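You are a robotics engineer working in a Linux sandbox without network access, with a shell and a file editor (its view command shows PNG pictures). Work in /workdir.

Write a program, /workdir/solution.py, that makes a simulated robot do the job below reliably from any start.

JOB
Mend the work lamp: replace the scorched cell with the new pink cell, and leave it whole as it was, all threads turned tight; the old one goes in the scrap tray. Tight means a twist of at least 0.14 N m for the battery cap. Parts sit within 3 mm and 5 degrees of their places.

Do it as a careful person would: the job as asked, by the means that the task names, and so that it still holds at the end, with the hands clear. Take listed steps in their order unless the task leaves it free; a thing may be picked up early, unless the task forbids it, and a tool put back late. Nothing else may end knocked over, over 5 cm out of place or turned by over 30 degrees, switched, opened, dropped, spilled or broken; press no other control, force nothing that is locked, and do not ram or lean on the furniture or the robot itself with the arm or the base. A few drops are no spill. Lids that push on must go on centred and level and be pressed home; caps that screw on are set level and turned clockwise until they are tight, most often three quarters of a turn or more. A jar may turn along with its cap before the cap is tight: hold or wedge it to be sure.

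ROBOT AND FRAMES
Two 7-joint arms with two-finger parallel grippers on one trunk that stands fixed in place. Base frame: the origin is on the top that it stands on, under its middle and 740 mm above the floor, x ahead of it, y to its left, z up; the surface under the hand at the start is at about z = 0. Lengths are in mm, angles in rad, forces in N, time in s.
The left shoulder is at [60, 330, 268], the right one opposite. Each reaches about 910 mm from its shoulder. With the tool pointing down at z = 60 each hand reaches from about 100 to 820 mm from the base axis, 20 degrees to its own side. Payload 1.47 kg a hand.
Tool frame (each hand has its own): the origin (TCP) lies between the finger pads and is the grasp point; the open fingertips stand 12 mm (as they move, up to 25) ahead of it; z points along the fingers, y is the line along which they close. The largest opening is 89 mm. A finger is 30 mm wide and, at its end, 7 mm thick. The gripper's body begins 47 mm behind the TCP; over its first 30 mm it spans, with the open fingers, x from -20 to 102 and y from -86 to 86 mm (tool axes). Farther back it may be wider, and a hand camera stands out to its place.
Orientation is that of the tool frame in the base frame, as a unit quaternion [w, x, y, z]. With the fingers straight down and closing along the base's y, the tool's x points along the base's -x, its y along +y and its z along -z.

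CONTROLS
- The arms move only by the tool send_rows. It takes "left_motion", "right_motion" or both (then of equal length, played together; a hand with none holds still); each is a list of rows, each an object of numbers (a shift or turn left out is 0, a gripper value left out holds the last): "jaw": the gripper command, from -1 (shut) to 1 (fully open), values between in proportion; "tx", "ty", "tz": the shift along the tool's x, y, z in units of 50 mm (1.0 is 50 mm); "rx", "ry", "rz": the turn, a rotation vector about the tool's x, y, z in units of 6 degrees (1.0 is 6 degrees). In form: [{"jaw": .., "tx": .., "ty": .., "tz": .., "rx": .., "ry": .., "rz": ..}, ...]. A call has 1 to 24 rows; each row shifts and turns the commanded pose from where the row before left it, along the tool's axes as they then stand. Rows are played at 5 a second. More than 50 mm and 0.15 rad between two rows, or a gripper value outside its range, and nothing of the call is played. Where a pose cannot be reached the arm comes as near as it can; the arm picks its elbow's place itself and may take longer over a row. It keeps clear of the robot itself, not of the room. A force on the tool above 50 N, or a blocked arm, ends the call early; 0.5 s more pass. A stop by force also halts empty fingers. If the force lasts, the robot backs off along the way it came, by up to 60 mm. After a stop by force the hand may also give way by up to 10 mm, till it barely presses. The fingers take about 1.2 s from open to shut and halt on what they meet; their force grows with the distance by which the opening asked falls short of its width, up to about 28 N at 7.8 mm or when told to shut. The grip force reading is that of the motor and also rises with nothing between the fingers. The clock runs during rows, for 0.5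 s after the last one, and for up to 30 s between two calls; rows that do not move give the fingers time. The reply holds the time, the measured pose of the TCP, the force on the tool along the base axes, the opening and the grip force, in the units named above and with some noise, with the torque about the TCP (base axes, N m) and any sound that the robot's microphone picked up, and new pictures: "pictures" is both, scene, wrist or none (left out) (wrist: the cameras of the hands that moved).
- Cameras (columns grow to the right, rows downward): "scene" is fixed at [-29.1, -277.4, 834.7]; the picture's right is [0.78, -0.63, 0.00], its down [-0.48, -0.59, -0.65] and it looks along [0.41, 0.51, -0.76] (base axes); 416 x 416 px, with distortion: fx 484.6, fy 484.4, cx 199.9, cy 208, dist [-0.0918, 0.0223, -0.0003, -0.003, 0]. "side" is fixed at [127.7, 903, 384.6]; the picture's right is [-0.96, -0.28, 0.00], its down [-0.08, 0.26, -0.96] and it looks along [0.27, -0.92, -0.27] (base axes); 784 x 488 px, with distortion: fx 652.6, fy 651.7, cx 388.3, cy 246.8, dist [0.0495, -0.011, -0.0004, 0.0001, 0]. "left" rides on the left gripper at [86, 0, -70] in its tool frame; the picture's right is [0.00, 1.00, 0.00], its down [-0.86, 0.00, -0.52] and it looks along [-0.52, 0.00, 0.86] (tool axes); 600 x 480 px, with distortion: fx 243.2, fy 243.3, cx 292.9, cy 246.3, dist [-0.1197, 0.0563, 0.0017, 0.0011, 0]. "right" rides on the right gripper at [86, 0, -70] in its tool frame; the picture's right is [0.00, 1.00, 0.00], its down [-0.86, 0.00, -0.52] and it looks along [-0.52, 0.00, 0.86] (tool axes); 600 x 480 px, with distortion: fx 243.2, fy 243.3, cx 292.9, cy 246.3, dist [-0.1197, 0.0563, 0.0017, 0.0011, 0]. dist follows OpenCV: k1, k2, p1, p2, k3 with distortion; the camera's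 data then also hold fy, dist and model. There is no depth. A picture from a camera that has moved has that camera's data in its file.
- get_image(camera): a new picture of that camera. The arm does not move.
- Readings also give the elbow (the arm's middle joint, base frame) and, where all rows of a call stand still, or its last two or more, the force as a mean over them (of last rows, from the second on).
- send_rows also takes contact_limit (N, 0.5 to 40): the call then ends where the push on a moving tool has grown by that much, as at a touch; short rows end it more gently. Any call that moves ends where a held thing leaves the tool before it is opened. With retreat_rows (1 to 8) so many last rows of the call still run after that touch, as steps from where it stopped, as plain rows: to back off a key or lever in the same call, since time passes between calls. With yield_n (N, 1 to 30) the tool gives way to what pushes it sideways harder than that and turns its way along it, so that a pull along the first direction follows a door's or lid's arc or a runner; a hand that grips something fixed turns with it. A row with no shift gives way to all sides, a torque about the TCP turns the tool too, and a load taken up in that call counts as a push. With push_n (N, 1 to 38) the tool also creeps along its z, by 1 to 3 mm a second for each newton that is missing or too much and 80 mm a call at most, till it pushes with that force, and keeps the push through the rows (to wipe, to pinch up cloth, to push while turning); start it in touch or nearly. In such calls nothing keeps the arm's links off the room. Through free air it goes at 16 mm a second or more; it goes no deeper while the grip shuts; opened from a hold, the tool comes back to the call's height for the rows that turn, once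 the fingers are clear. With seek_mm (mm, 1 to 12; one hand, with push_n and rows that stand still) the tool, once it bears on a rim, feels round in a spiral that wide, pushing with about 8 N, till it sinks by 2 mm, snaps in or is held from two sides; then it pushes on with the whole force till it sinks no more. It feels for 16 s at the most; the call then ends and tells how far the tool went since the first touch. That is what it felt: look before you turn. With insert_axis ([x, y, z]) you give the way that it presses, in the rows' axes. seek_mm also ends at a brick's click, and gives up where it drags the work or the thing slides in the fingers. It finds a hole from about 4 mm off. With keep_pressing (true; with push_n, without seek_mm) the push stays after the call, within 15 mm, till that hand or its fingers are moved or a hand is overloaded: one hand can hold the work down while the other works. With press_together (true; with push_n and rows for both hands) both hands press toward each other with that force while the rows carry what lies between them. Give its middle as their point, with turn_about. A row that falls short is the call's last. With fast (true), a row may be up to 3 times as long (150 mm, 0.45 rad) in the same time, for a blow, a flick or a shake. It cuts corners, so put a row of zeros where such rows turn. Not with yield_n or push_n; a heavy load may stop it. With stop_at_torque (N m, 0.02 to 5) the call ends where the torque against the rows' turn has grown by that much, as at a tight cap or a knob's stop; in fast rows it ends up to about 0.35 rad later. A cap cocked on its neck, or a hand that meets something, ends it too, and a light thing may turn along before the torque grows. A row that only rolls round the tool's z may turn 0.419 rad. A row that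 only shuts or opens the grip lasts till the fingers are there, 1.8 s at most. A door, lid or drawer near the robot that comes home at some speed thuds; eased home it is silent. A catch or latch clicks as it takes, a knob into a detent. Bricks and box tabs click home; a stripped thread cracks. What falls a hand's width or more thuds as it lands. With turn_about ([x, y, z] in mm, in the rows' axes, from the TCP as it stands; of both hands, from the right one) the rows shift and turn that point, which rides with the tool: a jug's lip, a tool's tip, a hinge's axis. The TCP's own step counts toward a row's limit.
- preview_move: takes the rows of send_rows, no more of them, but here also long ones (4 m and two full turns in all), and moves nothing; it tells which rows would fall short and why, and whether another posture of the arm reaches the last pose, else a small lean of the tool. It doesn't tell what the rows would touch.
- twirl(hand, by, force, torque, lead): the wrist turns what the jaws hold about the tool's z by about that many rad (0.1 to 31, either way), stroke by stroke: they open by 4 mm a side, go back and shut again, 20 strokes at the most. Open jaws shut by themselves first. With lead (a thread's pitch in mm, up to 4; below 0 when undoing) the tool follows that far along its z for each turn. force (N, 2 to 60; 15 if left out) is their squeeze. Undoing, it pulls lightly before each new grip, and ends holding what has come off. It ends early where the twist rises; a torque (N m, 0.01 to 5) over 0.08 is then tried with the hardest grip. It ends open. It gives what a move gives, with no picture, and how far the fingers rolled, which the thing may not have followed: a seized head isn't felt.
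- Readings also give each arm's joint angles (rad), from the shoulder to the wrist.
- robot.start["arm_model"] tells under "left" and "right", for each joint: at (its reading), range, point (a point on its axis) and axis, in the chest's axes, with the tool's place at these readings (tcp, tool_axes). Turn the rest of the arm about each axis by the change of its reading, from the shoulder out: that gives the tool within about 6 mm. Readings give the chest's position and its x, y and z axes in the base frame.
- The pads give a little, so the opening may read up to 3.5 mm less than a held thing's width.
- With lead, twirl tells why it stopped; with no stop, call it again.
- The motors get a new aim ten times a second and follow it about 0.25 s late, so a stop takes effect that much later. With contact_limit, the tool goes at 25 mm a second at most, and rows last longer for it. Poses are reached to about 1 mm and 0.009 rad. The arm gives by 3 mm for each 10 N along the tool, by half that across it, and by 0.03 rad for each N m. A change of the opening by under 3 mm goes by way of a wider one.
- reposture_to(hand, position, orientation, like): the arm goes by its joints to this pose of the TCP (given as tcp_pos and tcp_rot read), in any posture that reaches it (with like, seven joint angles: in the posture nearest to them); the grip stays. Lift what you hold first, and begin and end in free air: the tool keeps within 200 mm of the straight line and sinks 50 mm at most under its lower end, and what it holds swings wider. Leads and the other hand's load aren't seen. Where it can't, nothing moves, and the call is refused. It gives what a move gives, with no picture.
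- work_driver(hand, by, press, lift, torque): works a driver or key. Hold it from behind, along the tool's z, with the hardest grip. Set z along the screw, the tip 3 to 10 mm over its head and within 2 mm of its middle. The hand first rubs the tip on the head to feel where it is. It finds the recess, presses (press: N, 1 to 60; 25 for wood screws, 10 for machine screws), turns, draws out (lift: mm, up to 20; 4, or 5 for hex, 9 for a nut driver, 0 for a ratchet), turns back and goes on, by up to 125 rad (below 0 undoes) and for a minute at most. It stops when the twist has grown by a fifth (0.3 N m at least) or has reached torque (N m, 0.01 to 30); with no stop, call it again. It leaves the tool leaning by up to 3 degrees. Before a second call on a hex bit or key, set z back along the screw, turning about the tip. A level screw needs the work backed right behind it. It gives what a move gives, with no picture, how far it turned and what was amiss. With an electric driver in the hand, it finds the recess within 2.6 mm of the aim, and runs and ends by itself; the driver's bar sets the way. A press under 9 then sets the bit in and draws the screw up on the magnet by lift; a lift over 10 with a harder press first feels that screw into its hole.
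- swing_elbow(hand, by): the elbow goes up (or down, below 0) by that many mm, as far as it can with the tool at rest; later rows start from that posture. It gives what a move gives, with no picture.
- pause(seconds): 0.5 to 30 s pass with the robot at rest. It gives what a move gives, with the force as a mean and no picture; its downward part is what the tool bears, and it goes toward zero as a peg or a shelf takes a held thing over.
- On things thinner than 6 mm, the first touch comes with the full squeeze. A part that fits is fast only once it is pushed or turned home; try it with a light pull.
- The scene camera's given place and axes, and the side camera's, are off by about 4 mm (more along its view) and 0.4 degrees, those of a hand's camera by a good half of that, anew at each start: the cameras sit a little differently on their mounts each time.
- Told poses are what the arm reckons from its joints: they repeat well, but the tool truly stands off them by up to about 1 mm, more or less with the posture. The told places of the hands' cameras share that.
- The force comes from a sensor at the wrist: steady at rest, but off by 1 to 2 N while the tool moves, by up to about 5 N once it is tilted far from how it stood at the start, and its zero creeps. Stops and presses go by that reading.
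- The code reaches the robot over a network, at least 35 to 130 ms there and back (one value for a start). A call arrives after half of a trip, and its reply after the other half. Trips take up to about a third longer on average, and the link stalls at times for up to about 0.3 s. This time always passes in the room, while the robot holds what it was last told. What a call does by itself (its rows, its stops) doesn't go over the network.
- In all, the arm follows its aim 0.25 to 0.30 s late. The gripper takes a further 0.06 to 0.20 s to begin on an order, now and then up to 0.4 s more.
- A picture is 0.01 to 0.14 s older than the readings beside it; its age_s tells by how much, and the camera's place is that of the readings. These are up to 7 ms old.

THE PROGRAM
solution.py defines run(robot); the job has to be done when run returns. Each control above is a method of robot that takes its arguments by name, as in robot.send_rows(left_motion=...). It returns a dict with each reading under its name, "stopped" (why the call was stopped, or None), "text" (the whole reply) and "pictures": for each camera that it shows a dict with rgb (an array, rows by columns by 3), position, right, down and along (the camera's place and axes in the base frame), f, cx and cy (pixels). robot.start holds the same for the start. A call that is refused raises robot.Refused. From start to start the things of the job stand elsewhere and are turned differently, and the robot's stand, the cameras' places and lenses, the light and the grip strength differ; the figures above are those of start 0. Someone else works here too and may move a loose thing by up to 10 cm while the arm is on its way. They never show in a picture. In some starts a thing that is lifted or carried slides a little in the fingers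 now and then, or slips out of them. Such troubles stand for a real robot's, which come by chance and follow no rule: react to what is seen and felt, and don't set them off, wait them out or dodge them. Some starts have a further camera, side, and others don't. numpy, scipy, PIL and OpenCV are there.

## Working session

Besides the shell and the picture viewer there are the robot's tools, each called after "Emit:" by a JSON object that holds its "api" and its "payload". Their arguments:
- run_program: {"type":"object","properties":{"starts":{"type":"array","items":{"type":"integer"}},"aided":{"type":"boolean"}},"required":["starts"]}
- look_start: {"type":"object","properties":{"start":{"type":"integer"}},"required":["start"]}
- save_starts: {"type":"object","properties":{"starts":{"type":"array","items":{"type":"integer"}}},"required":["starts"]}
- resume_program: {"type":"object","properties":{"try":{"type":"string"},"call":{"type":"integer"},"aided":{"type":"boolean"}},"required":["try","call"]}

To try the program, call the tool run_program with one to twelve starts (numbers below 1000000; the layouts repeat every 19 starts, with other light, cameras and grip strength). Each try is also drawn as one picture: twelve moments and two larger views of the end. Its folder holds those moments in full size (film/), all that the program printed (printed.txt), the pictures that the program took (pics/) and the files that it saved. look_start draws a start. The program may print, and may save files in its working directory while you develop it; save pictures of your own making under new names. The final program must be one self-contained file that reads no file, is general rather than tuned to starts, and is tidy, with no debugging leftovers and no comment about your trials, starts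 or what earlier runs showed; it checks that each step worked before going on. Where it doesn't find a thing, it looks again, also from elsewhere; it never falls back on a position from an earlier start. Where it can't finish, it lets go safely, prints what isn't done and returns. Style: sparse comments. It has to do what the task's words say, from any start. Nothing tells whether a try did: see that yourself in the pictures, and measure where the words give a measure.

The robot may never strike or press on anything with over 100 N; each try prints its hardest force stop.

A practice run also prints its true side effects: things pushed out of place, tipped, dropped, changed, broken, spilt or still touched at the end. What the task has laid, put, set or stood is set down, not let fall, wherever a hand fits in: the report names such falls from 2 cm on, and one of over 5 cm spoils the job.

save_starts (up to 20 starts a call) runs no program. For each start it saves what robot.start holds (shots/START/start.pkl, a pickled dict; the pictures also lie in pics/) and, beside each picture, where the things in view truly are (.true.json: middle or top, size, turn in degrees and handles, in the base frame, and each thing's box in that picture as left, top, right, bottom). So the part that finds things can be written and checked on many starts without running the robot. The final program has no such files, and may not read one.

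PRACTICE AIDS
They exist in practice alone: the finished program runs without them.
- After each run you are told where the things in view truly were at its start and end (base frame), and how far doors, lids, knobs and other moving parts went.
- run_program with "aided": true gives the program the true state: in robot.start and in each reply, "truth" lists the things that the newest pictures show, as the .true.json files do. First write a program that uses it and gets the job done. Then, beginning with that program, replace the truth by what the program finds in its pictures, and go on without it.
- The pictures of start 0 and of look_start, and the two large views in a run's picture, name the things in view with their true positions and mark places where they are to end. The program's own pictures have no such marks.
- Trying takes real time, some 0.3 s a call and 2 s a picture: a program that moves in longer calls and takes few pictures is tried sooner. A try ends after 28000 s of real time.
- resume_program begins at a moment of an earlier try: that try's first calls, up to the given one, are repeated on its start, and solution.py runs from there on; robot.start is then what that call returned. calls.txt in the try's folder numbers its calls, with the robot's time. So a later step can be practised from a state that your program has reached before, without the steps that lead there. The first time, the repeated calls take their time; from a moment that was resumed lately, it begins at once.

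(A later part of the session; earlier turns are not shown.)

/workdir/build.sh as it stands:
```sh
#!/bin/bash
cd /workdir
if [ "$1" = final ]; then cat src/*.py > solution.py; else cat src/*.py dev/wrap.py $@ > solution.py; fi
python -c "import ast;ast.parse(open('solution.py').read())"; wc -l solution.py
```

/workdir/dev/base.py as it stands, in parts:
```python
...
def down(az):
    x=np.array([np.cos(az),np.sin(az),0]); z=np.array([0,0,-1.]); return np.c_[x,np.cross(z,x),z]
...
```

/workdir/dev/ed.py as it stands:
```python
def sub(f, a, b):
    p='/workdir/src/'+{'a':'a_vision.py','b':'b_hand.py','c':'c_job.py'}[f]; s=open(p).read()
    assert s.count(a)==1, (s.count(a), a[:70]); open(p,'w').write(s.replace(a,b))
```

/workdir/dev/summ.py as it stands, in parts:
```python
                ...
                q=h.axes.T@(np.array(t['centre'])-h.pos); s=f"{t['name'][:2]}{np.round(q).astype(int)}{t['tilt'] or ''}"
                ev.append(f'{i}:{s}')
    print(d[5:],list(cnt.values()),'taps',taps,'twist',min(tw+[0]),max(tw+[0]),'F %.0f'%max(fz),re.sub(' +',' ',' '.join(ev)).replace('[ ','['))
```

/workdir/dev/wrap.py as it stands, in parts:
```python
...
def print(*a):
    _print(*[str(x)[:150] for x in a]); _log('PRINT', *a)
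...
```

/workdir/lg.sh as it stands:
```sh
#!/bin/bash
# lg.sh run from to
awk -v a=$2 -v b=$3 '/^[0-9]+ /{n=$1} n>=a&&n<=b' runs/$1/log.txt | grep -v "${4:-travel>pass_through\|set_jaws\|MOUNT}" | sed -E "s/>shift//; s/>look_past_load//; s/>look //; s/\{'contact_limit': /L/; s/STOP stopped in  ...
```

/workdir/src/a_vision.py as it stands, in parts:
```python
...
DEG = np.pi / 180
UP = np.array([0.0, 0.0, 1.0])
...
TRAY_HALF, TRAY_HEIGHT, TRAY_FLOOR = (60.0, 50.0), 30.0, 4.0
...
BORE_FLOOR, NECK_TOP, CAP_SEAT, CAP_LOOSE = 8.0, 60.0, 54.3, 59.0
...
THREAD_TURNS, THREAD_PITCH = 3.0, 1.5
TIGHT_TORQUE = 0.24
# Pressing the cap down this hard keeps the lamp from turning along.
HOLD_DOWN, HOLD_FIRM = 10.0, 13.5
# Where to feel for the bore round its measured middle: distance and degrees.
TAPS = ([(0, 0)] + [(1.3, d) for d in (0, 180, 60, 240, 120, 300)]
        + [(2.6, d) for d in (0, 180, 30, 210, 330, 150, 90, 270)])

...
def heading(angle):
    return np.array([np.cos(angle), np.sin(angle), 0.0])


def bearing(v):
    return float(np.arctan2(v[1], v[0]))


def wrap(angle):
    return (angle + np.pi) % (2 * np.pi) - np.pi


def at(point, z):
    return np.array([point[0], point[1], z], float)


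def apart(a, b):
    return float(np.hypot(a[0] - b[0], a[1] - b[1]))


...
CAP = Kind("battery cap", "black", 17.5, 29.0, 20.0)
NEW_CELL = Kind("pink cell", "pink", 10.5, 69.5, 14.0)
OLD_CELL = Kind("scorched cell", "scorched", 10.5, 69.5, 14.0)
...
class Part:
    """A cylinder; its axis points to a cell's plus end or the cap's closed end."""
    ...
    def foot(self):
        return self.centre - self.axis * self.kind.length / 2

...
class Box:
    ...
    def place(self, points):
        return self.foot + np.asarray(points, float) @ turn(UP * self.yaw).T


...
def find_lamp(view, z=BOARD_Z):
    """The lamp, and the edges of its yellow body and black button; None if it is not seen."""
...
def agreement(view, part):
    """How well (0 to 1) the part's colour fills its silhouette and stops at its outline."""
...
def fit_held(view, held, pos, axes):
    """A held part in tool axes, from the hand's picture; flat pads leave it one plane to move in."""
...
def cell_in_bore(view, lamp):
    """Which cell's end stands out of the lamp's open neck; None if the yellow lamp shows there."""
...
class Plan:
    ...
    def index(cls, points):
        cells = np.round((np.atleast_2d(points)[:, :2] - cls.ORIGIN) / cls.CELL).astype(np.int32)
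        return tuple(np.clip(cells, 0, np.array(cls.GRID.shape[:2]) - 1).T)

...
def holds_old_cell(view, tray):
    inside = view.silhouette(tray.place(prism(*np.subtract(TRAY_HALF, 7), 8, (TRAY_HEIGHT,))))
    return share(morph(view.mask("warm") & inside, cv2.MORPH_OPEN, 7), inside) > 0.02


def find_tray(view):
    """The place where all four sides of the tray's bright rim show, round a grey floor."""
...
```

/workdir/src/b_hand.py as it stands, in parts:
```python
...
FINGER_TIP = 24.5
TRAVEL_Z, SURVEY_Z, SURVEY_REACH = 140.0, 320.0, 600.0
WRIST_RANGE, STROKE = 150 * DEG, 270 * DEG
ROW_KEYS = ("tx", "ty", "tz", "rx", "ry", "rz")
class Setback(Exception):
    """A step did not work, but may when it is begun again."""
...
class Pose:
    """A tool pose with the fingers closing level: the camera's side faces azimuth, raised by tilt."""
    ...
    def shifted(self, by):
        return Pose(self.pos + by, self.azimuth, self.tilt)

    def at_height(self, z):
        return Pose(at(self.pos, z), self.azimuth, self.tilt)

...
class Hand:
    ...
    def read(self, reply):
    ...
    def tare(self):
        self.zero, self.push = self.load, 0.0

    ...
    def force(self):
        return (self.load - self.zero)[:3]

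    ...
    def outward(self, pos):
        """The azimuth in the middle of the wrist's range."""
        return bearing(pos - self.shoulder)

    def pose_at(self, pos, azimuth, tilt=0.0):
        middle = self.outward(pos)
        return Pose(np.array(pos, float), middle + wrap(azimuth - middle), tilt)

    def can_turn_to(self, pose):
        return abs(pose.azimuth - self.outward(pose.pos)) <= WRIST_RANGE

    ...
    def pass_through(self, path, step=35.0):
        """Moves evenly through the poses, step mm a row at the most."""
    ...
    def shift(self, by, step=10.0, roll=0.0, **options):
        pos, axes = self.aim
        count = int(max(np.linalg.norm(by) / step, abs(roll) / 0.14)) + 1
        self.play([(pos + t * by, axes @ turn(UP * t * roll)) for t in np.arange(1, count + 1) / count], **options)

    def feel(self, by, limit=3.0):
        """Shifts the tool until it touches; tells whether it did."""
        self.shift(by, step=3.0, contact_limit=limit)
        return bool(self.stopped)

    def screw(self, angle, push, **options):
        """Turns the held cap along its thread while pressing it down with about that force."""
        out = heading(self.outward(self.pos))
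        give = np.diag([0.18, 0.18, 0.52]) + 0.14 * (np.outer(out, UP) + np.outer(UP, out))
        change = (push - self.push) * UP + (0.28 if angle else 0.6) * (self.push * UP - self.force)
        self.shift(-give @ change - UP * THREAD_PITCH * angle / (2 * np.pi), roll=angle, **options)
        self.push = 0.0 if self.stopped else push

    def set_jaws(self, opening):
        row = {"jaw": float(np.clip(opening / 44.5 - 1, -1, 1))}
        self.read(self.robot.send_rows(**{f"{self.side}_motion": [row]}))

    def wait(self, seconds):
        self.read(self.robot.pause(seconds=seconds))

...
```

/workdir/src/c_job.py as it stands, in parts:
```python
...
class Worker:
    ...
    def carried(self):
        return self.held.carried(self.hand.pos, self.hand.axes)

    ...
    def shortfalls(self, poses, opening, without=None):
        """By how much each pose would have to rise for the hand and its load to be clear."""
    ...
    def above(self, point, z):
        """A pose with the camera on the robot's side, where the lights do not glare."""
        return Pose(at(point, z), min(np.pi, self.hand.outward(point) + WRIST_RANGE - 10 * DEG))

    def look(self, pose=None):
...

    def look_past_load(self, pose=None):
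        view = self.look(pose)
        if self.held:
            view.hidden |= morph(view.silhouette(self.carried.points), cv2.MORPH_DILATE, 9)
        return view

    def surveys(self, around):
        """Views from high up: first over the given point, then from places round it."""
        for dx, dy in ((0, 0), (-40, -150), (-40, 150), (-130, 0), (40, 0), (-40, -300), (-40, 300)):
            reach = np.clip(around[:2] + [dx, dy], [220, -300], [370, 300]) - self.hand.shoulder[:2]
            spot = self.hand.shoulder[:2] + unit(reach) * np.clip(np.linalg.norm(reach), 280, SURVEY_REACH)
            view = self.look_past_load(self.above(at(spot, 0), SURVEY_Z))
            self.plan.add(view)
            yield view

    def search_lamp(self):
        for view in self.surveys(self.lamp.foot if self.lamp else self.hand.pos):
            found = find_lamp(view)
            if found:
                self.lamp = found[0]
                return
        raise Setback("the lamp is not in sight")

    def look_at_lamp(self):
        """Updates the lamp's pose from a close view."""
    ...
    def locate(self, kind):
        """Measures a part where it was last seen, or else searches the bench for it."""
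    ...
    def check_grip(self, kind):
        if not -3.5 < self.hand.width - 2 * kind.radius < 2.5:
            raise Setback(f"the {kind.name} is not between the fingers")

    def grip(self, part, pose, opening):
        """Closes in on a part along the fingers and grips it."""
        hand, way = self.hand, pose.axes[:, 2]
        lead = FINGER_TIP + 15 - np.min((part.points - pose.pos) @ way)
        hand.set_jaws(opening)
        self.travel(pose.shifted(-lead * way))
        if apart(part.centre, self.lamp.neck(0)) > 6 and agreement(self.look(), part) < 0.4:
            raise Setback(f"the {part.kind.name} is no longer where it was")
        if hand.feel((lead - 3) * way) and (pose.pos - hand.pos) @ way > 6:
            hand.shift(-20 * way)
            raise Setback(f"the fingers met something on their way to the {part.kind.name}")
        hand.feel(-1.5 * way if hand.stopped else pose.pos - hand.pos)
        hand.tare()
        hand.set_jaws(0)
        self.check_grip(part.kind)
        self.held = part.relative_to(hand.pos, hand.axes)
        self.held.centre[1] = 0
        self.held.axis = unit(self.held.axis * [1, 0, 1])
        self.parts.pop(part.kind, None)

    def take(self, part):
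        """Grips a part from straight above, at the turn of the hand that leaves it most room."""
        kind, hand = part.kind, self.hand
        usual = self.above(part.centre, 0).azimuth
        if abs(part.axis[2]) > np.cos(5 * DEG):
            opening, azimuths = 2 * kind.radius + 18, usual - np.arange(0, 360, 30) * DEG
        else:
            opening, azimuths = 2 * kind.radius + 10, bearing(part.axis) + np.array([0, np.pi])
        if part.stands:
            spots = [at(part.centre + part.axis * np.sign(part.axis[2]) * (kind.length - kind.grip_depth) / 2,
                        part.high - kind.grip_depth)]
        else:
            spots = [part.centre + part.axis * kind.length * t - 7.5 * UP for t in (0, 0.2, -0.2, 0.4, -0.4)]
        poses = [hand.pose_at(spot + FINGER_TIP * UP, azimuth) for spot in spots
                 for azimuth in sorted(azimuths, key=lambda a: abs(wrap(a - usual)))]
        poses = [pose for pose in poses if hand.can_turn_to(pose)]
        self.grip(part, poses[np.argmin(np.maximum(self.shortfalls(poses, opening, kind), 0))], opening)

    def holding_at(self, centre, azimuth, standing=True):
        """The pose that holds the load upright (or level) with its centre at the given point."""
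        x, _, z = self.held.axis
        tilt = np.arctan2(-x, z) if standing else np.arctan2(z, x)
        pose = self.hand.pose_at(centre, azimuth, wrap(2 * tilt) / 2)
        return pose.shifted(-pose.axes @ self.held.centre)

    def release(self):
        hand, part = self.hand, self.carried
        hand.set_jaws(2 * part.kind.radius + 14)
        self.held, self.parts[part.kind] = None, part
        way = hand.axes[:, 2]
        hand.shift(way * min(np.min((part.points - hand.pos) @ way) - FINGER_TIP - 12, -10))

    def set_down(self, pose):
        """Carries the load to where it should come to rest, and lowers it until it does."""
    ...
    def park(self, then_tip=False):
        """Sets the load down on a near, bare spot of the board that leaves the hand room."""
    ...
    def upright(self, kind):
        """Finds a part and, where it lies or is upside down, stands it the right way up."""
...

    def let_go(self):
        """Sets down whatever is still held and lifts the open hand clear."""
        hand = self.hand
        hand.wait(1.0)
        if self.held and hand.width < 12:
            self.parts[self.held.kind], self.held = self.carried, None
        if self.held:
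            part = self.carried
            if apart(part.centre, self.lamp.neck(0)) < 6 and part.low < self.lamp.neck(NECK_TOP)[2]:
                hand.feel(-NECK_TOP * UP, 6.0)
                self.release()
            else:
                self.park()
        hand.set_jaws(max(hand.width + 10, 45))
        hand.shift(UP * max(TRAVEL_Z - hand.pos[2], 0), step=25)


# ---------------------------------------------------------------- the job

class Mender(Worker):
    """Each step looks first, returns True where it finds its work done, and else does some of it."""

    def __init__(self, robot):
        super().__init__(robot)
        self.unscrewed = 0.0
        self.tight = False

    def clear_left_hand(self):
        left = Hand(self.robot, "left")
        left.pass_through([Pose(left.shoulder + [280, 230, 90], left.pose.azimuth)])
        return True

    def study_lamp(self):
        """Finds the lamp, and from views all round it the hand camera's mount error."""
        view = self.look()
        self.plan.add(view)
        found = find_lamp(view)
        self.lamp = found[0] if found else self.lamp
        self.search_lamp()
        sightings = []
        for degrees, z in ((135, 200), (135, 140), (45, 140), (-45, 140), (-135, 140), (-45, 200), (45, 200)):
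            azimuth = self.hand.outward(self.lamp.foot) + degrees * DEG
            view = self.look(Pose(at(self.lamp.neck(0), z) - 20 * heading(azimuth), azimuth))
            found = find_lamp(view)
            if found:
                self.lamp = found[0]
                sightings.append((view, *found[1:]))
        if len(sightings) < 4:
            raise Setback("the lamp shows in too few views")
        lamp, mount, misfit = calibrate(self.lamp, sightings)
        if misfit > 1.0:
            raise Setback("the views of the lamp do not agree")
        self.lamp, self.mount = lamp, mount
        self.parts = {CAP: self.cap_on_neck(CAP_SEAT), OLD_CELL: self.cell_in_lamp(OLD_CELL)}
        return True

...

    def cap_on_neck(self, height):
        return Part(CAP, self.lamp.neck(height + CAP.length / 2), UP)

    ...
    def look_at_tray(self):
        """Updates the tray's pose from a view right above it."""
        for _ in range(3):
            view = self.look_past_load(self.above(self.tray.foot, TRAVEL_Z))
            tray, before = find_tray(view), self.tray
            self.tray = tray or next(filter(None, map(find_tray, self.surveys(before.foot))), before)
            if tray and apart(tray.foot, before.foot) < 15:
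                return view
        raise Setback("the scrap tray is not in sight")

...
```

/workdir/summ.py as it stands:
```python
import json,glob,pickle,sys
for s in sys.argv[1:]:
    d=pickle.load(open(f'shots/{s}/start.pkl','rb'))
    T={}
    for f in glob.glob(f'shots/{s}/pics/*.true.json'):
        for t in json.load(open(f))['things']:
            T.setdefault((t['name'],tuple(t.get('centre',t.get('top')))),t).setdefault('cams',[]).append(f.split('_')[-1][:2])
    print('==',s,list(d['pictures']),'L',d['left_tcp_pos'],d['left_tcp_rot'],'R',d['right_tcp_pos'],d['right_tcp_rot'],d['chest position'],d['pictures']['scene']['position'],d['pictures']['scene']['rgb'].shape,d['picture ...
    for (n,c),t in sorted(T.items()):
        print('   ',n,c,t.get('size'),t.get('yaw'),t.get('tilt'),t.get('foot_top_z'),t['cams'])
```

```bash
cd /workdir && cp -r src src_v1 && python - <<'E'
exec(open('dev/ed.py').read())
sub('a','TIGHT_TORQUE = 0.24','TIGHT_TORQUE = 0.205')
sub('a','''TAPS = ([(0, 0)] + [(1.3, d) for d in (0, 180, 60, 240, 120, 300)]
        + [(2.6, d) for d in (0, 180, 30, 210, 330, 150, 90, 270)])''','''NEAR_TAPS = [(0, 0)] + [(1.3, d) for d in (0, 180, 60, 240, 120, 300)]
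WIDE_TAPS = NEAR_TAPS[:3] + [(2.6, d) for d in (0, 180, 30, 210, 330, 150, 90, 270)]''')
sub('b','WRIST_RANGE, STROKE = 150 * DEG, 270 * DEG','WRIST_RANGE = 150 * DEG')
sub('c','''        if apart(part.centre, self.lamp.neck(0)) > 6 and agreement(self.look(), part) < 0.4:''','''        in_bore = part.kind is not CAP and apart(part.centre, self.lamp.neck(0)) < 6
        if not in_bore and agreement(self.look(), part) < 0.4:''')
sub('c','''        hand.tare()
        hand.set_jaws(0)
        self.check_grip(part.kind)
        self.held = part''','''        self.shut_on(part)

    def shut_on(self, part):
        hand = self.hand
        hand.tare()
        hand.set_jaws(0)
        self.check_grip(part.kind)
        self.held = part''')
s=open('src/c_job.py').read()
a=s.index('    def take(self'); b=s.index('    def holding_at')
s=s[:a]+'''    def roomiest(self, poses, opening, without):
        """The first of the poses that is clear, or else the one nearest to it."""
        poses = [pose for pose in poses if self.hand.can_turn_to(pose)]
        return poses[np.argmin(np.maximum(self.shortfalls(poses, opening, without), 0))]

    def take(self, part, tilt=0.0):
        """Grips a part from above, at the turn of the hand that leaves it most room."""
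        kind = part.kind
        usual = self.above(part.centre, 0).azimuth
        if abs(part.axis[2]) > np.cos(5 * DEG):
            opening, azimuths = 2 * kind.radius + 18, usual - np.arange(0, 360, 30) * DEG
        else:
            opening, azimuths = 2 * kind.radius + 10, bearing(part.axis) + np.array([0, np.pi])
        if part.stands:
            upper = part.centre + part.axis * np.sign(part.axis[2]) * (kind.length - kind.grip_depth) / 2
            spots = [at(upper, part.high - kind.grip_depth * np.cos(tilt))]
        else:
            spots = [part.centre + part.axis * kind.length * t - 7.5 * UP for t in (0, 0.2, -0.2, 0.4, -0.4)]
        poses = [self.hand.pose_at(spot, azimuth, tilt) for spot in spots
                 for azimuth in sorted(azimuths, key=lambda a: abs(wrap(a - usual)))]
        poses = [pose.shifted(pose.axes @ [15 * np.sin(tilt), 0, -FINGER_TIP]) for pose in poses]
        self.grip(part, self.roomiest(poses, opening, kind), opening)

'''+s[b:]
a=s.index('    def let_go(self')
s=s[:a]+'''    def let_go(self):
        """Sets down whatever is still held and lifts the open hand clear."""
        hand = self.hand
        for last_try in (False, False, True):
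            try:
                hand.wait(1.0)
                if self.held and hand.width < 12:
                    self.parts[self.held.kind], self.held = self.carried, None
                if self.held and (last_try or self.is_in_lamp(self.carried)):
                    hand.screw(0, 0)
                    hand.feel(-hand.pos[2] * UP, 5.0)
                    self.release()
                elif self.held:
                    self.park()
                hand.set_jaws(max(hand.width + 6, 40))
                hand.shift(UP * max(TRAVEL_Z - hand.pos[2], 0), step=25)
                return
            except (Setback, self.robot.Refused) as trouble:
                print(f"Setback: {trouble}")

    def is_in_lamp(self, part):
        rim = self.lamp.neck(NECK_TOP)
        return apart(part.centre, rim) < 8 and part.low < rim[2] + (1 if part.kind is CAP else -8)


# ---------------------------------------------------------------- the job

class Mender(Worker):
    """Each step looks first, returns True where it finds its work done, and else does some of it."""

    def __init__(self, robot):
        super().__init__(robot)
        self.home = None
        self.turns_out = 0.0
        self.threaded, self.tightened = True, False

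'''+s[s.index('    def clear_left_hand'):s.index('    def cap_on_neck')].replace('self.lamp, self.mount = lamp, mount','self.lamp, self.home, self.mount = lamp, lamp, mount').replace('self.cap_on_neck(CAP_SEAT)','self.cap_on_neck()')+'''    def cap_on_neck(self):
        height = np.clip(CAP_SEAT + THREAD_PITCH * self.turns_out, CAP_SEAT, CAP_LOOSE)
        return Part(CAP, self.lamp.neck(height + CAP.length / 2), UP)

    def cell_in_lamp(self, kind):
        return Part(kind, self.lamp.neck(BORE_FLOOR + kind.length / 2), UP)

    def wound_up(self, direction):
        """The grip on the cap from which the wrist has a whole stroke, clockwise for direction 1."""
        cap = self.cap_on_neck()
        return Pose(at(cap.centre, cap.high - CAP.grip_depth + FINGER_TIP),
                    self.hand.outward(cap.centre) + direction * WRIST_RANGE)

    def grip_cap(self, direction):
        self.grip(self.cap_on_neck(), self.wound_up(direction), 2 * CAP.radius + 18)

    def turn_cap(self, angle, push, **options):
        """Turns the cap clockwise by up to that angle, after a new grip where the stroke is used up."""
        hand, direction = self.hand, np.sign(angle)
        left = direction * (hand.pose.azimuth - self.wound_up(-direction).azimuth)
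        if left < min(abs(angle), 10 * DEG):
            pose, left = self.wound_up(direction), 2 * WRIST_RANGE
            hand.screw(0, 0)
            hand.set_jaws(2 * CAP.radius + 14)
            self.held = None
            hand.pass_through([pose.shifted(6 * UP), pose.shifted(3 * UP)], 3.0)
            hand.pass_through([pose])
            self.shut_on(self.cap_on_neck())
        for _ in range(2):
            if hand.push < push or hand.force[2] < push - 4:
                hand.screw(0, push)
        before = hand.pose.azimuth
        hand.screw(direction * min(abs(angle), left), push, **options)
        self.turns_out += (hand.pose.azimuth - before) / (2 * np.pi)
        self.check_grip(CAP)

    def cap_lifts(self):
        """Whether the cap comes up without the lamp's weight on it."""
        hand = self.hand
        hand.screw(0, 0)
        hand.shift(4 * UP, step=1.5)
        self.check_grip(CAP)
        if hand.force[2] > -1.2:
            return True
        hand.shift(-4 * UP, step=1.5)
        return False

    def unscrew_cap(self):
        self.grip_cap(-1)
        self.tightened = False
        for degrees in (4, 8, 14, 24):
            self.turn_cap(-degrees * DEG, HOLD_FIRM)
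        for _ in range(50):
            self.turn_cap(-50 * DEG, HOLD_DOWN)
            if self.turns_out > THREAD_TURNS + 0.15 and self.cap_lifts():
                self.threaded = False
                self.park()
                return
        raise Setback("the cap does not come off")

    def remove_cap(self):
        view = self.look_at_lamp()
        if self.turns_out and agreement(view, self.cap_on_neck()) < 0.4:
            cap = self.locate(CAP)
            self.threaded = False
            if apart(cap.centre, self.lamp.neck(0)) > 40 and cap.low < 40:
                return True
            self.take(cap)
            self.park()
        else:
            self.unscrew_cap()
        return False

    def look_at_tray(self):
        """Updates the tray's pose from a view right above it."""
        for _ in range(3):
            view = self.look_past_load(self.above(self.tray.foot, TRAVEL_Z))
            tray, before = find_tray(view), self.tray
            self.tray = tray or next(filter(None, map(find_tray, self.surveys(before.foot))), before)
            if tray and apart(tray.foot, before.foot) < 15:
                return view
        raise Setback("the scrap tray is not in sight")

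    def lay_in_tray(self, tilt):
        self.look_at_tray()
        floor = self.tray.place([0, 0, TRAY_FLOOR])
        poses = []
        for degrees in sorted(range(-90, 91, 10), key=abs):
            pose = self.hand.pose_at(floor, self.hand.outward(floor) + degrees * DEG, tilt)
            cell = self.held.carried(pose.pos, pose.axes)
            poses.append(pose.shifted(floor - at(cell.centre, cell.low)))
        self.set_down(self.roomiest(poses, 2 * OLD_CELL.radius + 24, OLD_CELL))

    def scrap_old_cell(self):
        if not self.threaded and cell_in_bore(self.look_at_lamp(), self.lamp) is OLD_CELL:
            cell = self.cell_in_lamp(OLD_CELL)
        elif holds_old_cell(self.look_at_tray(), self.tray):
            return True
        else:
            cell = self.locate(OLD_CELL)
        # A standing cell is gripped aslant, so that tilting the other way lays it down.
        self.take(cell, -32 * DEG if cell.stands else 0.0)
        self.lay_in_tray(46 * DEG if cell.stands else 0.0)
        return holds_old_cell(self.look_at_tray(), self.tray)

    def bring_over_neck(self):
        """Carries the load over the lamp and looks where both are."""
        hand, kind = self.hand, self.held.kind
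        for _ in range(3):
            neck = self.lamp.neck(NECK_TOP)
            pose = self.holding_at(neck + UP * (kind.length / 2 + 14), self.above(neck, 0).azimuth)
            view = self.look(pose.at_height(max(pose.pos[2], TRAVEL_Z + 15)))
            self.check_grip(kind)
            seen = fit_held(view, self.held, hand.pos, hand.axes)
            if kind is NEW_CELL and seen and np.linalg.norm(seen.foot - self.held.foot) > 3.5:
                self.held = seen
            found = find_lamp(self.past_load(view))
            if not found:
                self.search_lamp()
                continue
            self.lamp = found[0]
            if apart(neck, self.lamp.neck(0)) < 3:
                return
        raise Setback("the lamp cannot be measured")

    def line_up(self, point):
        """Brings the load's foot above a point in short steps, which leave the least error."""
        for height in (11, 8, 5):
            centre = point + (height + self.held.kind.length / 2) * UP
            self.hand.pass_through([self.holding_at(centre, self.hand.pose.azimuth)], 10.0)

    def finds_bore(self, taps):
        self.bring_over_neck()
        mouth = self.lamp.neck(NECK_TOP)
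        for radius, degrees in taps:
            self.line_up(mouth + radius * heading(self.hand.pose.azimuth + degrees * DEG))
            self.hand.feel(-18 * UP, 2.5)
            self.check_grip(NEW_CELL)
            if self.is_in_lamp(self.carried):
                return True
        return False

    def fit_new_cell(self):
        if cell_in_bore(self.look_at_lamp(), self.lamp) is NEW_CELL:
            self.parts[NEW_CELL] = self.cell_in_lamp(NEW_CELL)
            return True
        self.take(self.upright(NEW_CELL))
        if not (self.finds_bore(NEAR_TAPS) or self.finds_bore(WIDE_TAPS)):
            raise Setback("the pink cell does not find the bore")
        self.hand.feel(-50 * UP, 6.0)
        if self.carried.low > self.lamp.neck(BORE_FLOOR + 12)[2]:
            raise Setback("the pink cell sticks in the bore")
        self.release()
        return False

    def set_cap_on(self, cap):
        self.take(cap)
        self.bring_over_neck()
        self.line_up(self.lamp.neck(BORE_FLOOR + NEW_CELL.length))
        self.hand.feel(-34 * UP)
        self.check_grip(CAP)
        self.release()

    def straighten_lamp(self):
        """By its seated cap, slides the lamp back from where the screwing has nudged it."""
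        found = find_lamp(self.look_past_load())
        if found and apart(found[0].neck(0), self.home.neck(0)) < 12:
            self.hand.screw(0, 0)
            self.hand.shift(self.home.neck(0) - found[0].neck(0), 2.0, wrap(found[0].yaw - self.home.yaw))
            self.lamp = self.home

    def screw_cap_tight(self):
        hand = self.hand
        if not self.threaded:
            self.turns_out = THREAD_TURNS
        self.grip_cap(1)
        self.threaded = True
        for _ in range(40):
            self.turn_cap(50 * DEG, HOLD_DOWN, stop_at_torque=0.07)
            if hand.stopped or hand.twist > 0.09:
                self.straighten_lamp()
                if self.pulls_tight():
                    self.tightened = True
                    hand.screw(0, 0)
                    self.release()
                    return
        raise Setback("the cap does not get tight")

    def pulls_tight(self):
        """Turns on in small steps until the twist is there; False where the cap runs freely again."""
        twists = [0.0]
        for _ in range(20):
            self.turn_cap((2 if max(twists) > 0.15 else 3) * DEG, HOLD_FIRM)
            twists.append(self.hand.twist)
            if twists[-1] > TIGHT_TORQUE:
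                return True
            if len(twists) > 7 and max(twists) < 0.09:
                return False
        raise Setback("the twist on the cap does not grow")

    def close_lamp(self):
        self.look_at_lamp()
        cap = self.locate(CAP) if self.threaded else self.upright(CAP)
        height = cap.low - self.lamp.foot[2]
        centred = apart(cap.centre, self.lamp.neck(0)) < 2.6 and abs(cap.axis[2]) > np.cos(5 * DEG)
        if self.tightened and centred and height < CAP_SEAT + 2.0:
            return True
        if not self.tightened and centred and height < CAP_LOOSE + 3:
            self.screw_cap_tight()
        elif self.threaded:
            self.turns_out = max(self.turns_out, 0.0)
            self.unscrew_cap()
        else:
            self.set_cap_on(cap)
        return False

    def attempt(self, step):
        for _ in range(12):
            try:
                if step():
                    return True
            except (Setback, self.robot.Refused) as trouble:
                print(f"Setback: {trouble}")
                self.let_go()
        return False


def run(robot):
    mender = Mender(robot)
    steps = [("moving the left hand aside", mender.clear_left_hand),
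             ("finding the lamp", mender.study_lamp),
             ("finding the tray and the pink cell", mender.study_bench),
             ("taking the battery cap off", mender.remove_cap),
             ("putting the scorched cell in the scrap tray", mender.scrap_old_cell),
             ("putting the pink cell in the lamp", mender.fit_new_cell),
             ("screwing the cap back on tight", mender.close_lamp),
             ("checking the scrap tray", mender.scrap_old_cell)]
    for number, (_, step) in enumerate(steps):
        if not mender.attempt(step):
            print("Not done: " + "; ".join(name for name, _ in steps[number:]))
            return
    print("The lamp is mended.")
'''
open('src/c_job.py','w').write(s)
sub('c','''    def look_past_load(self, pose=None):
        view = self.look(pose)
''','''    def past_load(self, view):
''')
s=open('src/c_job.py').read()
import re
s=s.replace('self.look_past_load(self.above(at(spot, 0), SURVEY_Z))','self.past_load(self.look(self.above(at(spot, 0), SURVEY_Z)))').replace('self.look_past_load(self.above(self.tray.foot, TRAVEL_Z))','self.past_load(self.look(self.above(self.tray.foot, TRAVEL_Z)))').replace('self.look_past_load()','self.past_load(self.look())')
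open('src/c_job.py','w').write(s)
s=open('dev/summ.py').read()
s=s.replace("ev.append(f'{i}:{s}')","np.linalg.norm(q)<70 and ev.append(f'{i}:{s}')")
open('dev/summ.py','w').write(s)
E
grep -c look_past_load src/c_job.py; ./build.sh
```

```text
0
1372 solution.py
```

Emit:
{"api": "run_program", "payload": {"starts": [32,33,34], "aided": true}}

```text
start 32: the program ran to its end; ended at 255 s after 168 calls; force stops 0; side effects: none; picture: runs/011_start32/film.png
truly, at the start (base frame, mm): pink cell middle [287.0, -188.0, 45.0], turned -141.0 degrees; battery cap middle [322.0, -80.0, 79.0], turned -90.0 degrees; scrap tin top [352.0, 117.0, 14.0], turned -90.0 degrees; scrap tray middle [352.0, 117.0, 25.0], turned -90.0 degrees; work lamp middle [321.0, -58.0, 40.0], turned -90.0 degrees; repair board middle [367.0, -58.0, 13.0], turned -90.0 degrees; folded t-shirt middle [317.0, 385.0, 52.0], turned -90.0 degrees; folded t-shirt middle [322.0, 380.0, 31.0], turned -89.0 degrees; folded t-shirt middle [325.0, 384.0, 10.0], turned -91.0 degrees; work lamp leaflet middle [619.0, -116.0, 133.0], turned -89.0 degrees
truly, at the end (base frame, mm): pink cell middle [287.0, -188.0, 45.0], turned -141.0 degrees; battery cap middle [420.0, -90.0, 25.0], turned 9.0 degrees; scorched cell middle [357.0, 115.0, 25.0], turned 99.0 degrees; scrap tin top [350.0, 118.0, 14.0], turned -90.0 degrees; scrap tray middle [350.0, 118.0, 25.0], turned -90.0 degrees; work lamp middle [320.0, -58.0, 40.0], turned -89.0 degrees; repair board middle [367.0, -58.0, 13.0], turned -90.0 degrees; folded t-shirt middle [317.0, 385.0, 52.0], turned -90.0 degrees; folded t-shirt middle [322.0, 380.0, 31.0], turned -89.0 degrees; folded t-shirt middle [325.0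, 384.0, 10.0], turned -91.0 degrees; work lamp leaflet middle [619.0, -116.0, 133.0], turned -89.0 degrees; module holder middle [418.0, 816.0, 12.0], turned -90.0 degrees
Setback: stopped in row 1 (right hand): the held thing left the tool; the commanded pose is now the measured one
Setback: a pose is out of reach
Setback: a pose is out of reach
Setback: a pose is out of reach
Setback: a pose is out of reach
Setback: a pose is out of reach
Setback: a pose is out of reach
Setback: a pose is out of reach
Setback: a pose is out of reach
Setback: a pose is out of reach
Setback: a pose is out of reach
Setback: a pose is out of reach
Not done: putting the scorched cell in the scrap tray; putting the pink cell in the lamp; screwing the cap back on tight; checking the scrap tray

start 33: the program ran to its end; ended at 399 s after 246 calls; force stops 0; side effects: none; picture: runs/011_start33/film.png
truly, at the start (base frame, mm): pink cell middle [296.0, -155.0, 45.0], turned 119.0 degrees; battery cap middle [322.0, -30.0, 79.0], turned -90.0 degrees; scrap tin top [352.0, 167.0, 14.0], turned -90.0 degrees; work lamp middle [321.0, -8.0, 40.0], turned -90.0 degrees; repair board middle [367.0, -8.0, 13.0], turned -90.0 degrees; work lamp leaflet middle [615.0, 59.0, 133.0], turned -87.0 degrees; scrap tray middle [352.0, 167.0, 25.0], turned -90.0 degrees; blue t-shirt middle [329.0, -450.0, 25.0], its own corners (two of the hem, then the upper outer ends) [[328.0, -365.0, 2.0], [296.0, -449.0, 14.0], [429.0, -428.0, 1.0], [255.0, -435.0, 1.0]], the middle of its top edge [416.0, -517.0, 3.0], 19% lying open; folded t-shirt middle [317.0, 435.0, 52.0], turned -90.0 degrees
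truly, at the end (base frame, mm): pink cell middle [322.0, -31.0, 53.0], turned 121.0 degrees; battery cap middle [323.0, -31.0, 79.0], turned 18.0 degrees; scorched cell middle [349.0, 161.0, 25.0], turned -169.0 degrees; scrap tin top [351.0, 163.0, 14.0], turned -89.0 degrees; scrap tray middle [351.0, 163.0, 25.0], turned -89.0 degrees; work lamp middle [321.0, -9.0, 40.0], turned -90.0 degrees; repair board middle [367.0, -7.0, 13.0], turned -90.0 degrees; work lamp leaflet middle [615.0, 59.0, 133.0], turned -87.0 degrees; folded t-shirt middle [317.0, 435.0, 52.0], turned -90.0 degrees; folded t-shirt middle [322.0, 430.0, 31.0], turned -89.0 degrees; folded t-shirt middle [325.0, 434.0, 10.0], turned -91.0 degrees
The lamp is mended.

start 34: the program ran to its end; ended at 401 s after 248 calls; force stops 0; side effects: none; picture: runs/011_start34/film.png
truly, at the start (base frame, mm): pink cell middle [301.0, -101.0, 45.0], turned -99.0 degrees; battery cap middle [322.0, 70.0, 79.0], turned -90.0 degrees; scrap tin top [352.0, 267.0, 14.0], turned -90.0 degrees; scrap tray middle [352.0, 267.0, 25.0], turned -90.0 degrees; work lamp middle [320.0, 92.0, 40.0], turned -90.0 degrees; repair board middle [367.0, 92.0, 13.0], turned -90.0 degrees; folded t-shirt middle [317.0, 535.0, 52.0], turned -90.0 degrees; folded t-shirt middle [322.0, 530.0, 31.0], turned -89.0 degrees; work lamp leaflet middle [614.0, 1.0, 133.0], turned -91.0 degrees; folded t-shirt middle [325.0, 534.0, 10.0], turned -91.0 degrees
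truly, at the end (base frame, mm): pink cell middle [322.0, 70.0, 53.0], turned -100.0 degrees; battery cap middle [322.0, 70.0, 79.0], turned 11.0 degrees; scorched cell middle [352.0, 259.0, 25.0], turned -164.0 degrees; scrap tin top [350.0, 263.0, 14.0], turned -89.0 degrees; scrap tray middle [350.0, 263.0, 25.0], turned -89.0 degrees; work lamp middle [320.0, 92.0, 40.0], turned -90.0 degrees; repair board middle [367.0, 93.0, 13.0], turned -90.0 degrees; folded t-shirt middle [317.0, 535.0, 52.0], turned -90.0 degrees; folded t-shirt middle [322.0, 530.0, 31.0], turned -89.0 degrees; folded t-shirt middle [325.0, 534.0, 10.0], turned -91.0 degrees; work lamp leaflet middle [614.0, 1.0, 133.0], turned -91.0 degrees
Setback: stopped in row 2 (right hand): the held thing left the tool; the commanded pose is now the measured one
The lamp is mended.
```

```bash
cd /workdir && python dev/summ.py '011_*'; for s in 32 33 34; do n=$(grep -m1 "scrap_old_cell>take" runs/011_start$s/log.txt | cut -d' ' -f1); W=165 ./lg.sh 011_start$s $((n+3)) $((n+18)) "T pink\|T batt\|T work" | sed 's/scrap_old_cell>//; s/>play//; s/>pass_through//'; echo; done
```

```text
99 take>grip>feel L3.0} [314.7 -79.0 103.2] az 180.0 t -31.9 F [0.7 -0.1 0.0] T [0.03 0.09 0.01] w 39.3 
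100 take>grip>feel L3.0} [316.6 -79.3 100.7] az 180.0 t -32.0 F [0.9 0.0 0.1] T [0.01 0.12 0.01] w 39.3 
101 take>grip>shut_on>set_jaws [316.6 -79.4 100.6] az 180.0 t -32.0 F [0.8 -0.2 0.2] T [-0.01 0.1 0.01] w 20.7 
102 lay_in_tray>look_at_tray>look>travel [316.0 -79.4 160.6] az -179.9 t -31.9 F [0.6 0.0 -0.3] T [0.02 0.07 0.01] w 0.0 
103 lay_in_tray>look_at_tray>look>travel [315.9 -78.7 162.0] az -179.8 t -32.3 F [0.6 -0.4 0.2] T [0.06 0.1 0.04] w 0.0 STOP stopped
PRINT Setback: stopped in row 1 (right hand): the held thing left the tool; the commanded pose is now the measured one
104 let_go>wait {'seconds': 1.0} [315.9 -79.2 161.7] az -179.9 t -32.2 F [0.6 -0.1 0.2] T [0.03 0.09 0.01] w 0.0 
105 let_go>set_jaws [315.9 -79.2 161.6] az -179.9 t -32.2 F [0.5 -0.1 0.1] T [0.03 0.08 0.02] w 39.9 
106 let_go [315.9 -79.2 161.7] az -179.9 t -32.2 F [0.5 -0.2 0.2] T [0.03 0.08 0.01] w 39.9 
107 look_at_lamp>look>travel [352.2 -78.9 139.3] az -179.8 t 0.2 F [-0.1 -0.5 0.2] T [0.08 -0.03 0.0] w 39.9 
108 IMG look_at_lamp
 T scorched cell [322.0 -80.0 53.0] -89.0 0
 = find_lamp [<neck[322.52 -79.3 10. ] -88.7> #101 #51]
 = cell_in_bore scorched cell
109 take>grip>set_jaws [352.1 -79.3 138.6] az -179.9 t 0.2 F [0.0 -0.1 0.3] T [0.02 0.0 0.01] w 38.7 
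110 take>grip>travel [300.5 -79.9 139.5] az 179.9 t -31.8 F [0.9 -0.1 -0.1] T [0.03 0.11 0.01] w 38.7 
111 take>grip>travel [299.9 -79.5 126.1] az 180.0 t -31.7 F [0.6 -0.2 0.2] T [0.05 0.09 0.02] w 38.7 
112 take>grip>feel L3.0} [315.0 -79.4 102.0] az 180.0 t -31.7 F [0.5 -0.1 0.2] T [0.03 0.08 0.02] w 38.7 
113 take>grip>feel L3.0} [316.0 -79.7 100.9] az 180.0 t -31.7 F [0.6 0.1 0.3] T [0.0 0.1 0.0] w 38.7 
114 take>grip>shut_on>set_jaws [316.0 -79.7 101.0] az 180.0 t -31.7 F [0.7 0.2 0.4] T [-0.01 0.07 0.0] w 20.7 

98 take>grip>feel L3.0} [316.1 -29.6 102.6] az -179.8 t -32.0 F [0.1 0.6 0.4] T [-0.07 0.03 -0.06] w 39.1 
99 take>grip>feel L3.0} [317.0 -29.1 100.6] az -179.8 t -32.0 F [0.1 0.4 0.4] T [-0.05 0.04 -0.04] w 39.1 
100 take>grip>shut_on>set_jaws [317.1 -29.0 100.7] az -179.8 t -32.0 F [0.2 0.7 0.3] T [-0.04 0.02 -0.04] w 20.9 
101 lay_in_tray>look_at_tray>look>travel [316.9 -29.4 161.3] az -179.8 t -32.0 F [0.1 0.6 -0.3] T [-0.06 0.02 -0.05] w 20.9 
102 lay_in_tray>look_at_tray>look>travel [354.0 166.8 138.7] az 179.9 t 0.0 F [-0.2 0.0 -0.7] T [0.01 -0.05 -0.01] w 20.9 
103 IMG lay_in_tray>look_at_tray
 T scorched cell [333.0 166.0 96.0] -89.0 32
 = find_tray <box[351. 169. 10.] -0.0>
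104 lay_in_tray>set_down>travel [358.0 124.7 65.5] az 99.7 t 46.0 F [-0.3 0.0 -1.2] T [0.01 -0.03 -0.03] w 20.9 
105 lay_in_tray>set_down>travel [359.2 123.9 62.5] az 99.9 t 45.9 F [-0.3 -0.1 -0.9] T [0.0 -0.03 -0.03] w 20.9 
106 lay_in_tray>set_down>feel L3.0} [359.0 124.5 60.4] az 99.7 t 46.0 F [-0.3 0.4 -0.7] T [0.0 -0.07 -0.06] w 20.9 TOUCH
107 lay_in_tray>set_down>release>set_jaws [359.3 124.1 61.2] az 99.7 t 46.0 F [1.0 1.5 2.0] T [0.11 -0.02 -0.1] w 34.5 
108 lay_in_tray>set_down>release [361.3 104.7 78.0] az 99.8 t 45.8 F [-0.2 0.1 -0.4] T [0.03 -0.01 -0.03] w 34.8 
109 look_at_tray>look>travel [361.9 104.8 139.6] az 99.7 t 45.9 F [-0.1 -0.7 -0.3] T [0.09 -0.01 -0.03] w 34.8 
110 look_at_tray>look>travel [351.6 169.3 139.6] az -179.7 t -0.1 F [0.4 -0.3 0.0] T [0.04 0.04 0.0] w 34.8 
111 look_at_tray>look>keep_elbow_up {'hand': 'right' 'by': 100} [351.4 169.4 140.1] az -179.8 t -0.1 F [-0.2 0.0 0.0] T [0.01 -0.04 -0.01] w 34.8 
112 IMG look_at_tray
 T scorched cell [349.0 161.0 25.0] -169.0 90
 = find_tray <box[351. 163. 10.] -0.0>
113 fit_new_cell>look_at_lamp>look>travel [353.2 -29.5 140.6] az 179.8 t 0.1 F [0.1 -0.3 -0.1] T [0.05 0.01 -0.01] w 34.8 

98 take>grip>feel L3.0} [316.0 70.0 102.6] az 179.7 t -31.9 F [1.0 0.7 0.0] T [-0.1 0.13 -0.05] w 38.7 
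99 take>grip>feel L3.0} [317.2 69.6 100.3] az 179.7 t -31.9 F [0.9 0.5 -0.1] T [-0.07 0.11 -0.03] w 38.7 
100 take>grip>shut_on>set_jaws [318.2 70.0 100.6] az 179.7 t -31.9 F [1.0 0.3 0.2] T [-0.04 0.1 -0.03] w 20.8 
101 lay_in_tray>look_at_tray>look>travel [317.4 69.7 161.1] az 179.7 t -31.9 F [0.7 0.2 0.0] T [-0.03 0.11 -0.01] w 0.8 
102 lay_in_tray>look_at_tray>look>travel [318.1 73.6 161.0] az 179.6 t -31.3 F [1.2 0.2 0.4] T [-0.04 0.19 -0.02] w 0.0 STOP stopped
PRINT Setback: stopped in row 2 (right hand): the held thing left the tool; the commanded pose is now the measured one
103 let_go>wait {'seconds': 1.0} [317.8 73.2 160.7] az 179.6 t -31.4 F [0.9 0.3 0.2] T [-0.05 0.13 -0.02] w 0.0 
104 let_go>set_jaws [317.8 73.2 160.7] az 179.6 t -31.4 F [0.9 0.3 0.2] T [-0.04 0.13 -0.02] w 40.0 
105 let_go [317.8 73.2 160.7] az 179.6 t -31.4 F [1.0 0.5 0.1] T [-0.07 0.13 -0.04] w 40.0 
106 look_at_lamp>look>travel [353.1 69.6 140.9] az -179.9 t -0.0 F [0.0 0.1 0.3] T [-0.01 -0.01 0.0] w 40.0 
107 IMG look_at_lamp
 T scorched cell [322.0 69.0 53.0] -80.0 0
 = find_lamp [<neck[323.65 69.54 10. ] -88.8> #80 #46]
 = cell_in_bore scorched cell
108 take>grip>set_jaws [353.7 69.3 139.7] az -180.0 t -0.1 F [0.0 0.1 0.4] T [-0.02 0.01 0.01] w 53.3 
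109 take>grip>travel [301.9 68.9 139.6] az -179.9 t -32.0 F [0.9 0.1 0.1] T [-0.02 0.12 0.0] w 38.5 
110 take>grip>travel [300.8 69.4 126.3] az -179.9 t -31.9 F [1.0 0.6 0.0] T [-0.07 0.15 -0.04] w 38.5 
111 take>grip>feel L3.0} [316.4 69.1 102.3] az -179.9 t -31.8 F [1.0 0.4 0.0] T [-0.04 0.13 -0.03] w 38.5 
112 take>grip>feel L3.0} [317.0 69.5 101.2] az -179.9 t -31.9 F [0.9 0.4 -0.1] T [-0.04 0.12 -0.02] w 38.5 
113 take>grip>shut_on>set_jaws [317.0 69.5 101.4] az -179.9 t -31.9 F [0.9 0.2 0.4] T [-0.04 0.11 -0.02] w 20.8 
Traceback (most recent call last):
  File "/workdir/dev/summ.py", line 8, in <module>
    tw=[rep['right_torque'][2] for i,(n,k,rep) in enumerate(r.calls) if 'screw' in lines.get(i,'')]
        ~~~^^^^^^^^^^^^^^^^
KeyError: 'right_torque'
```

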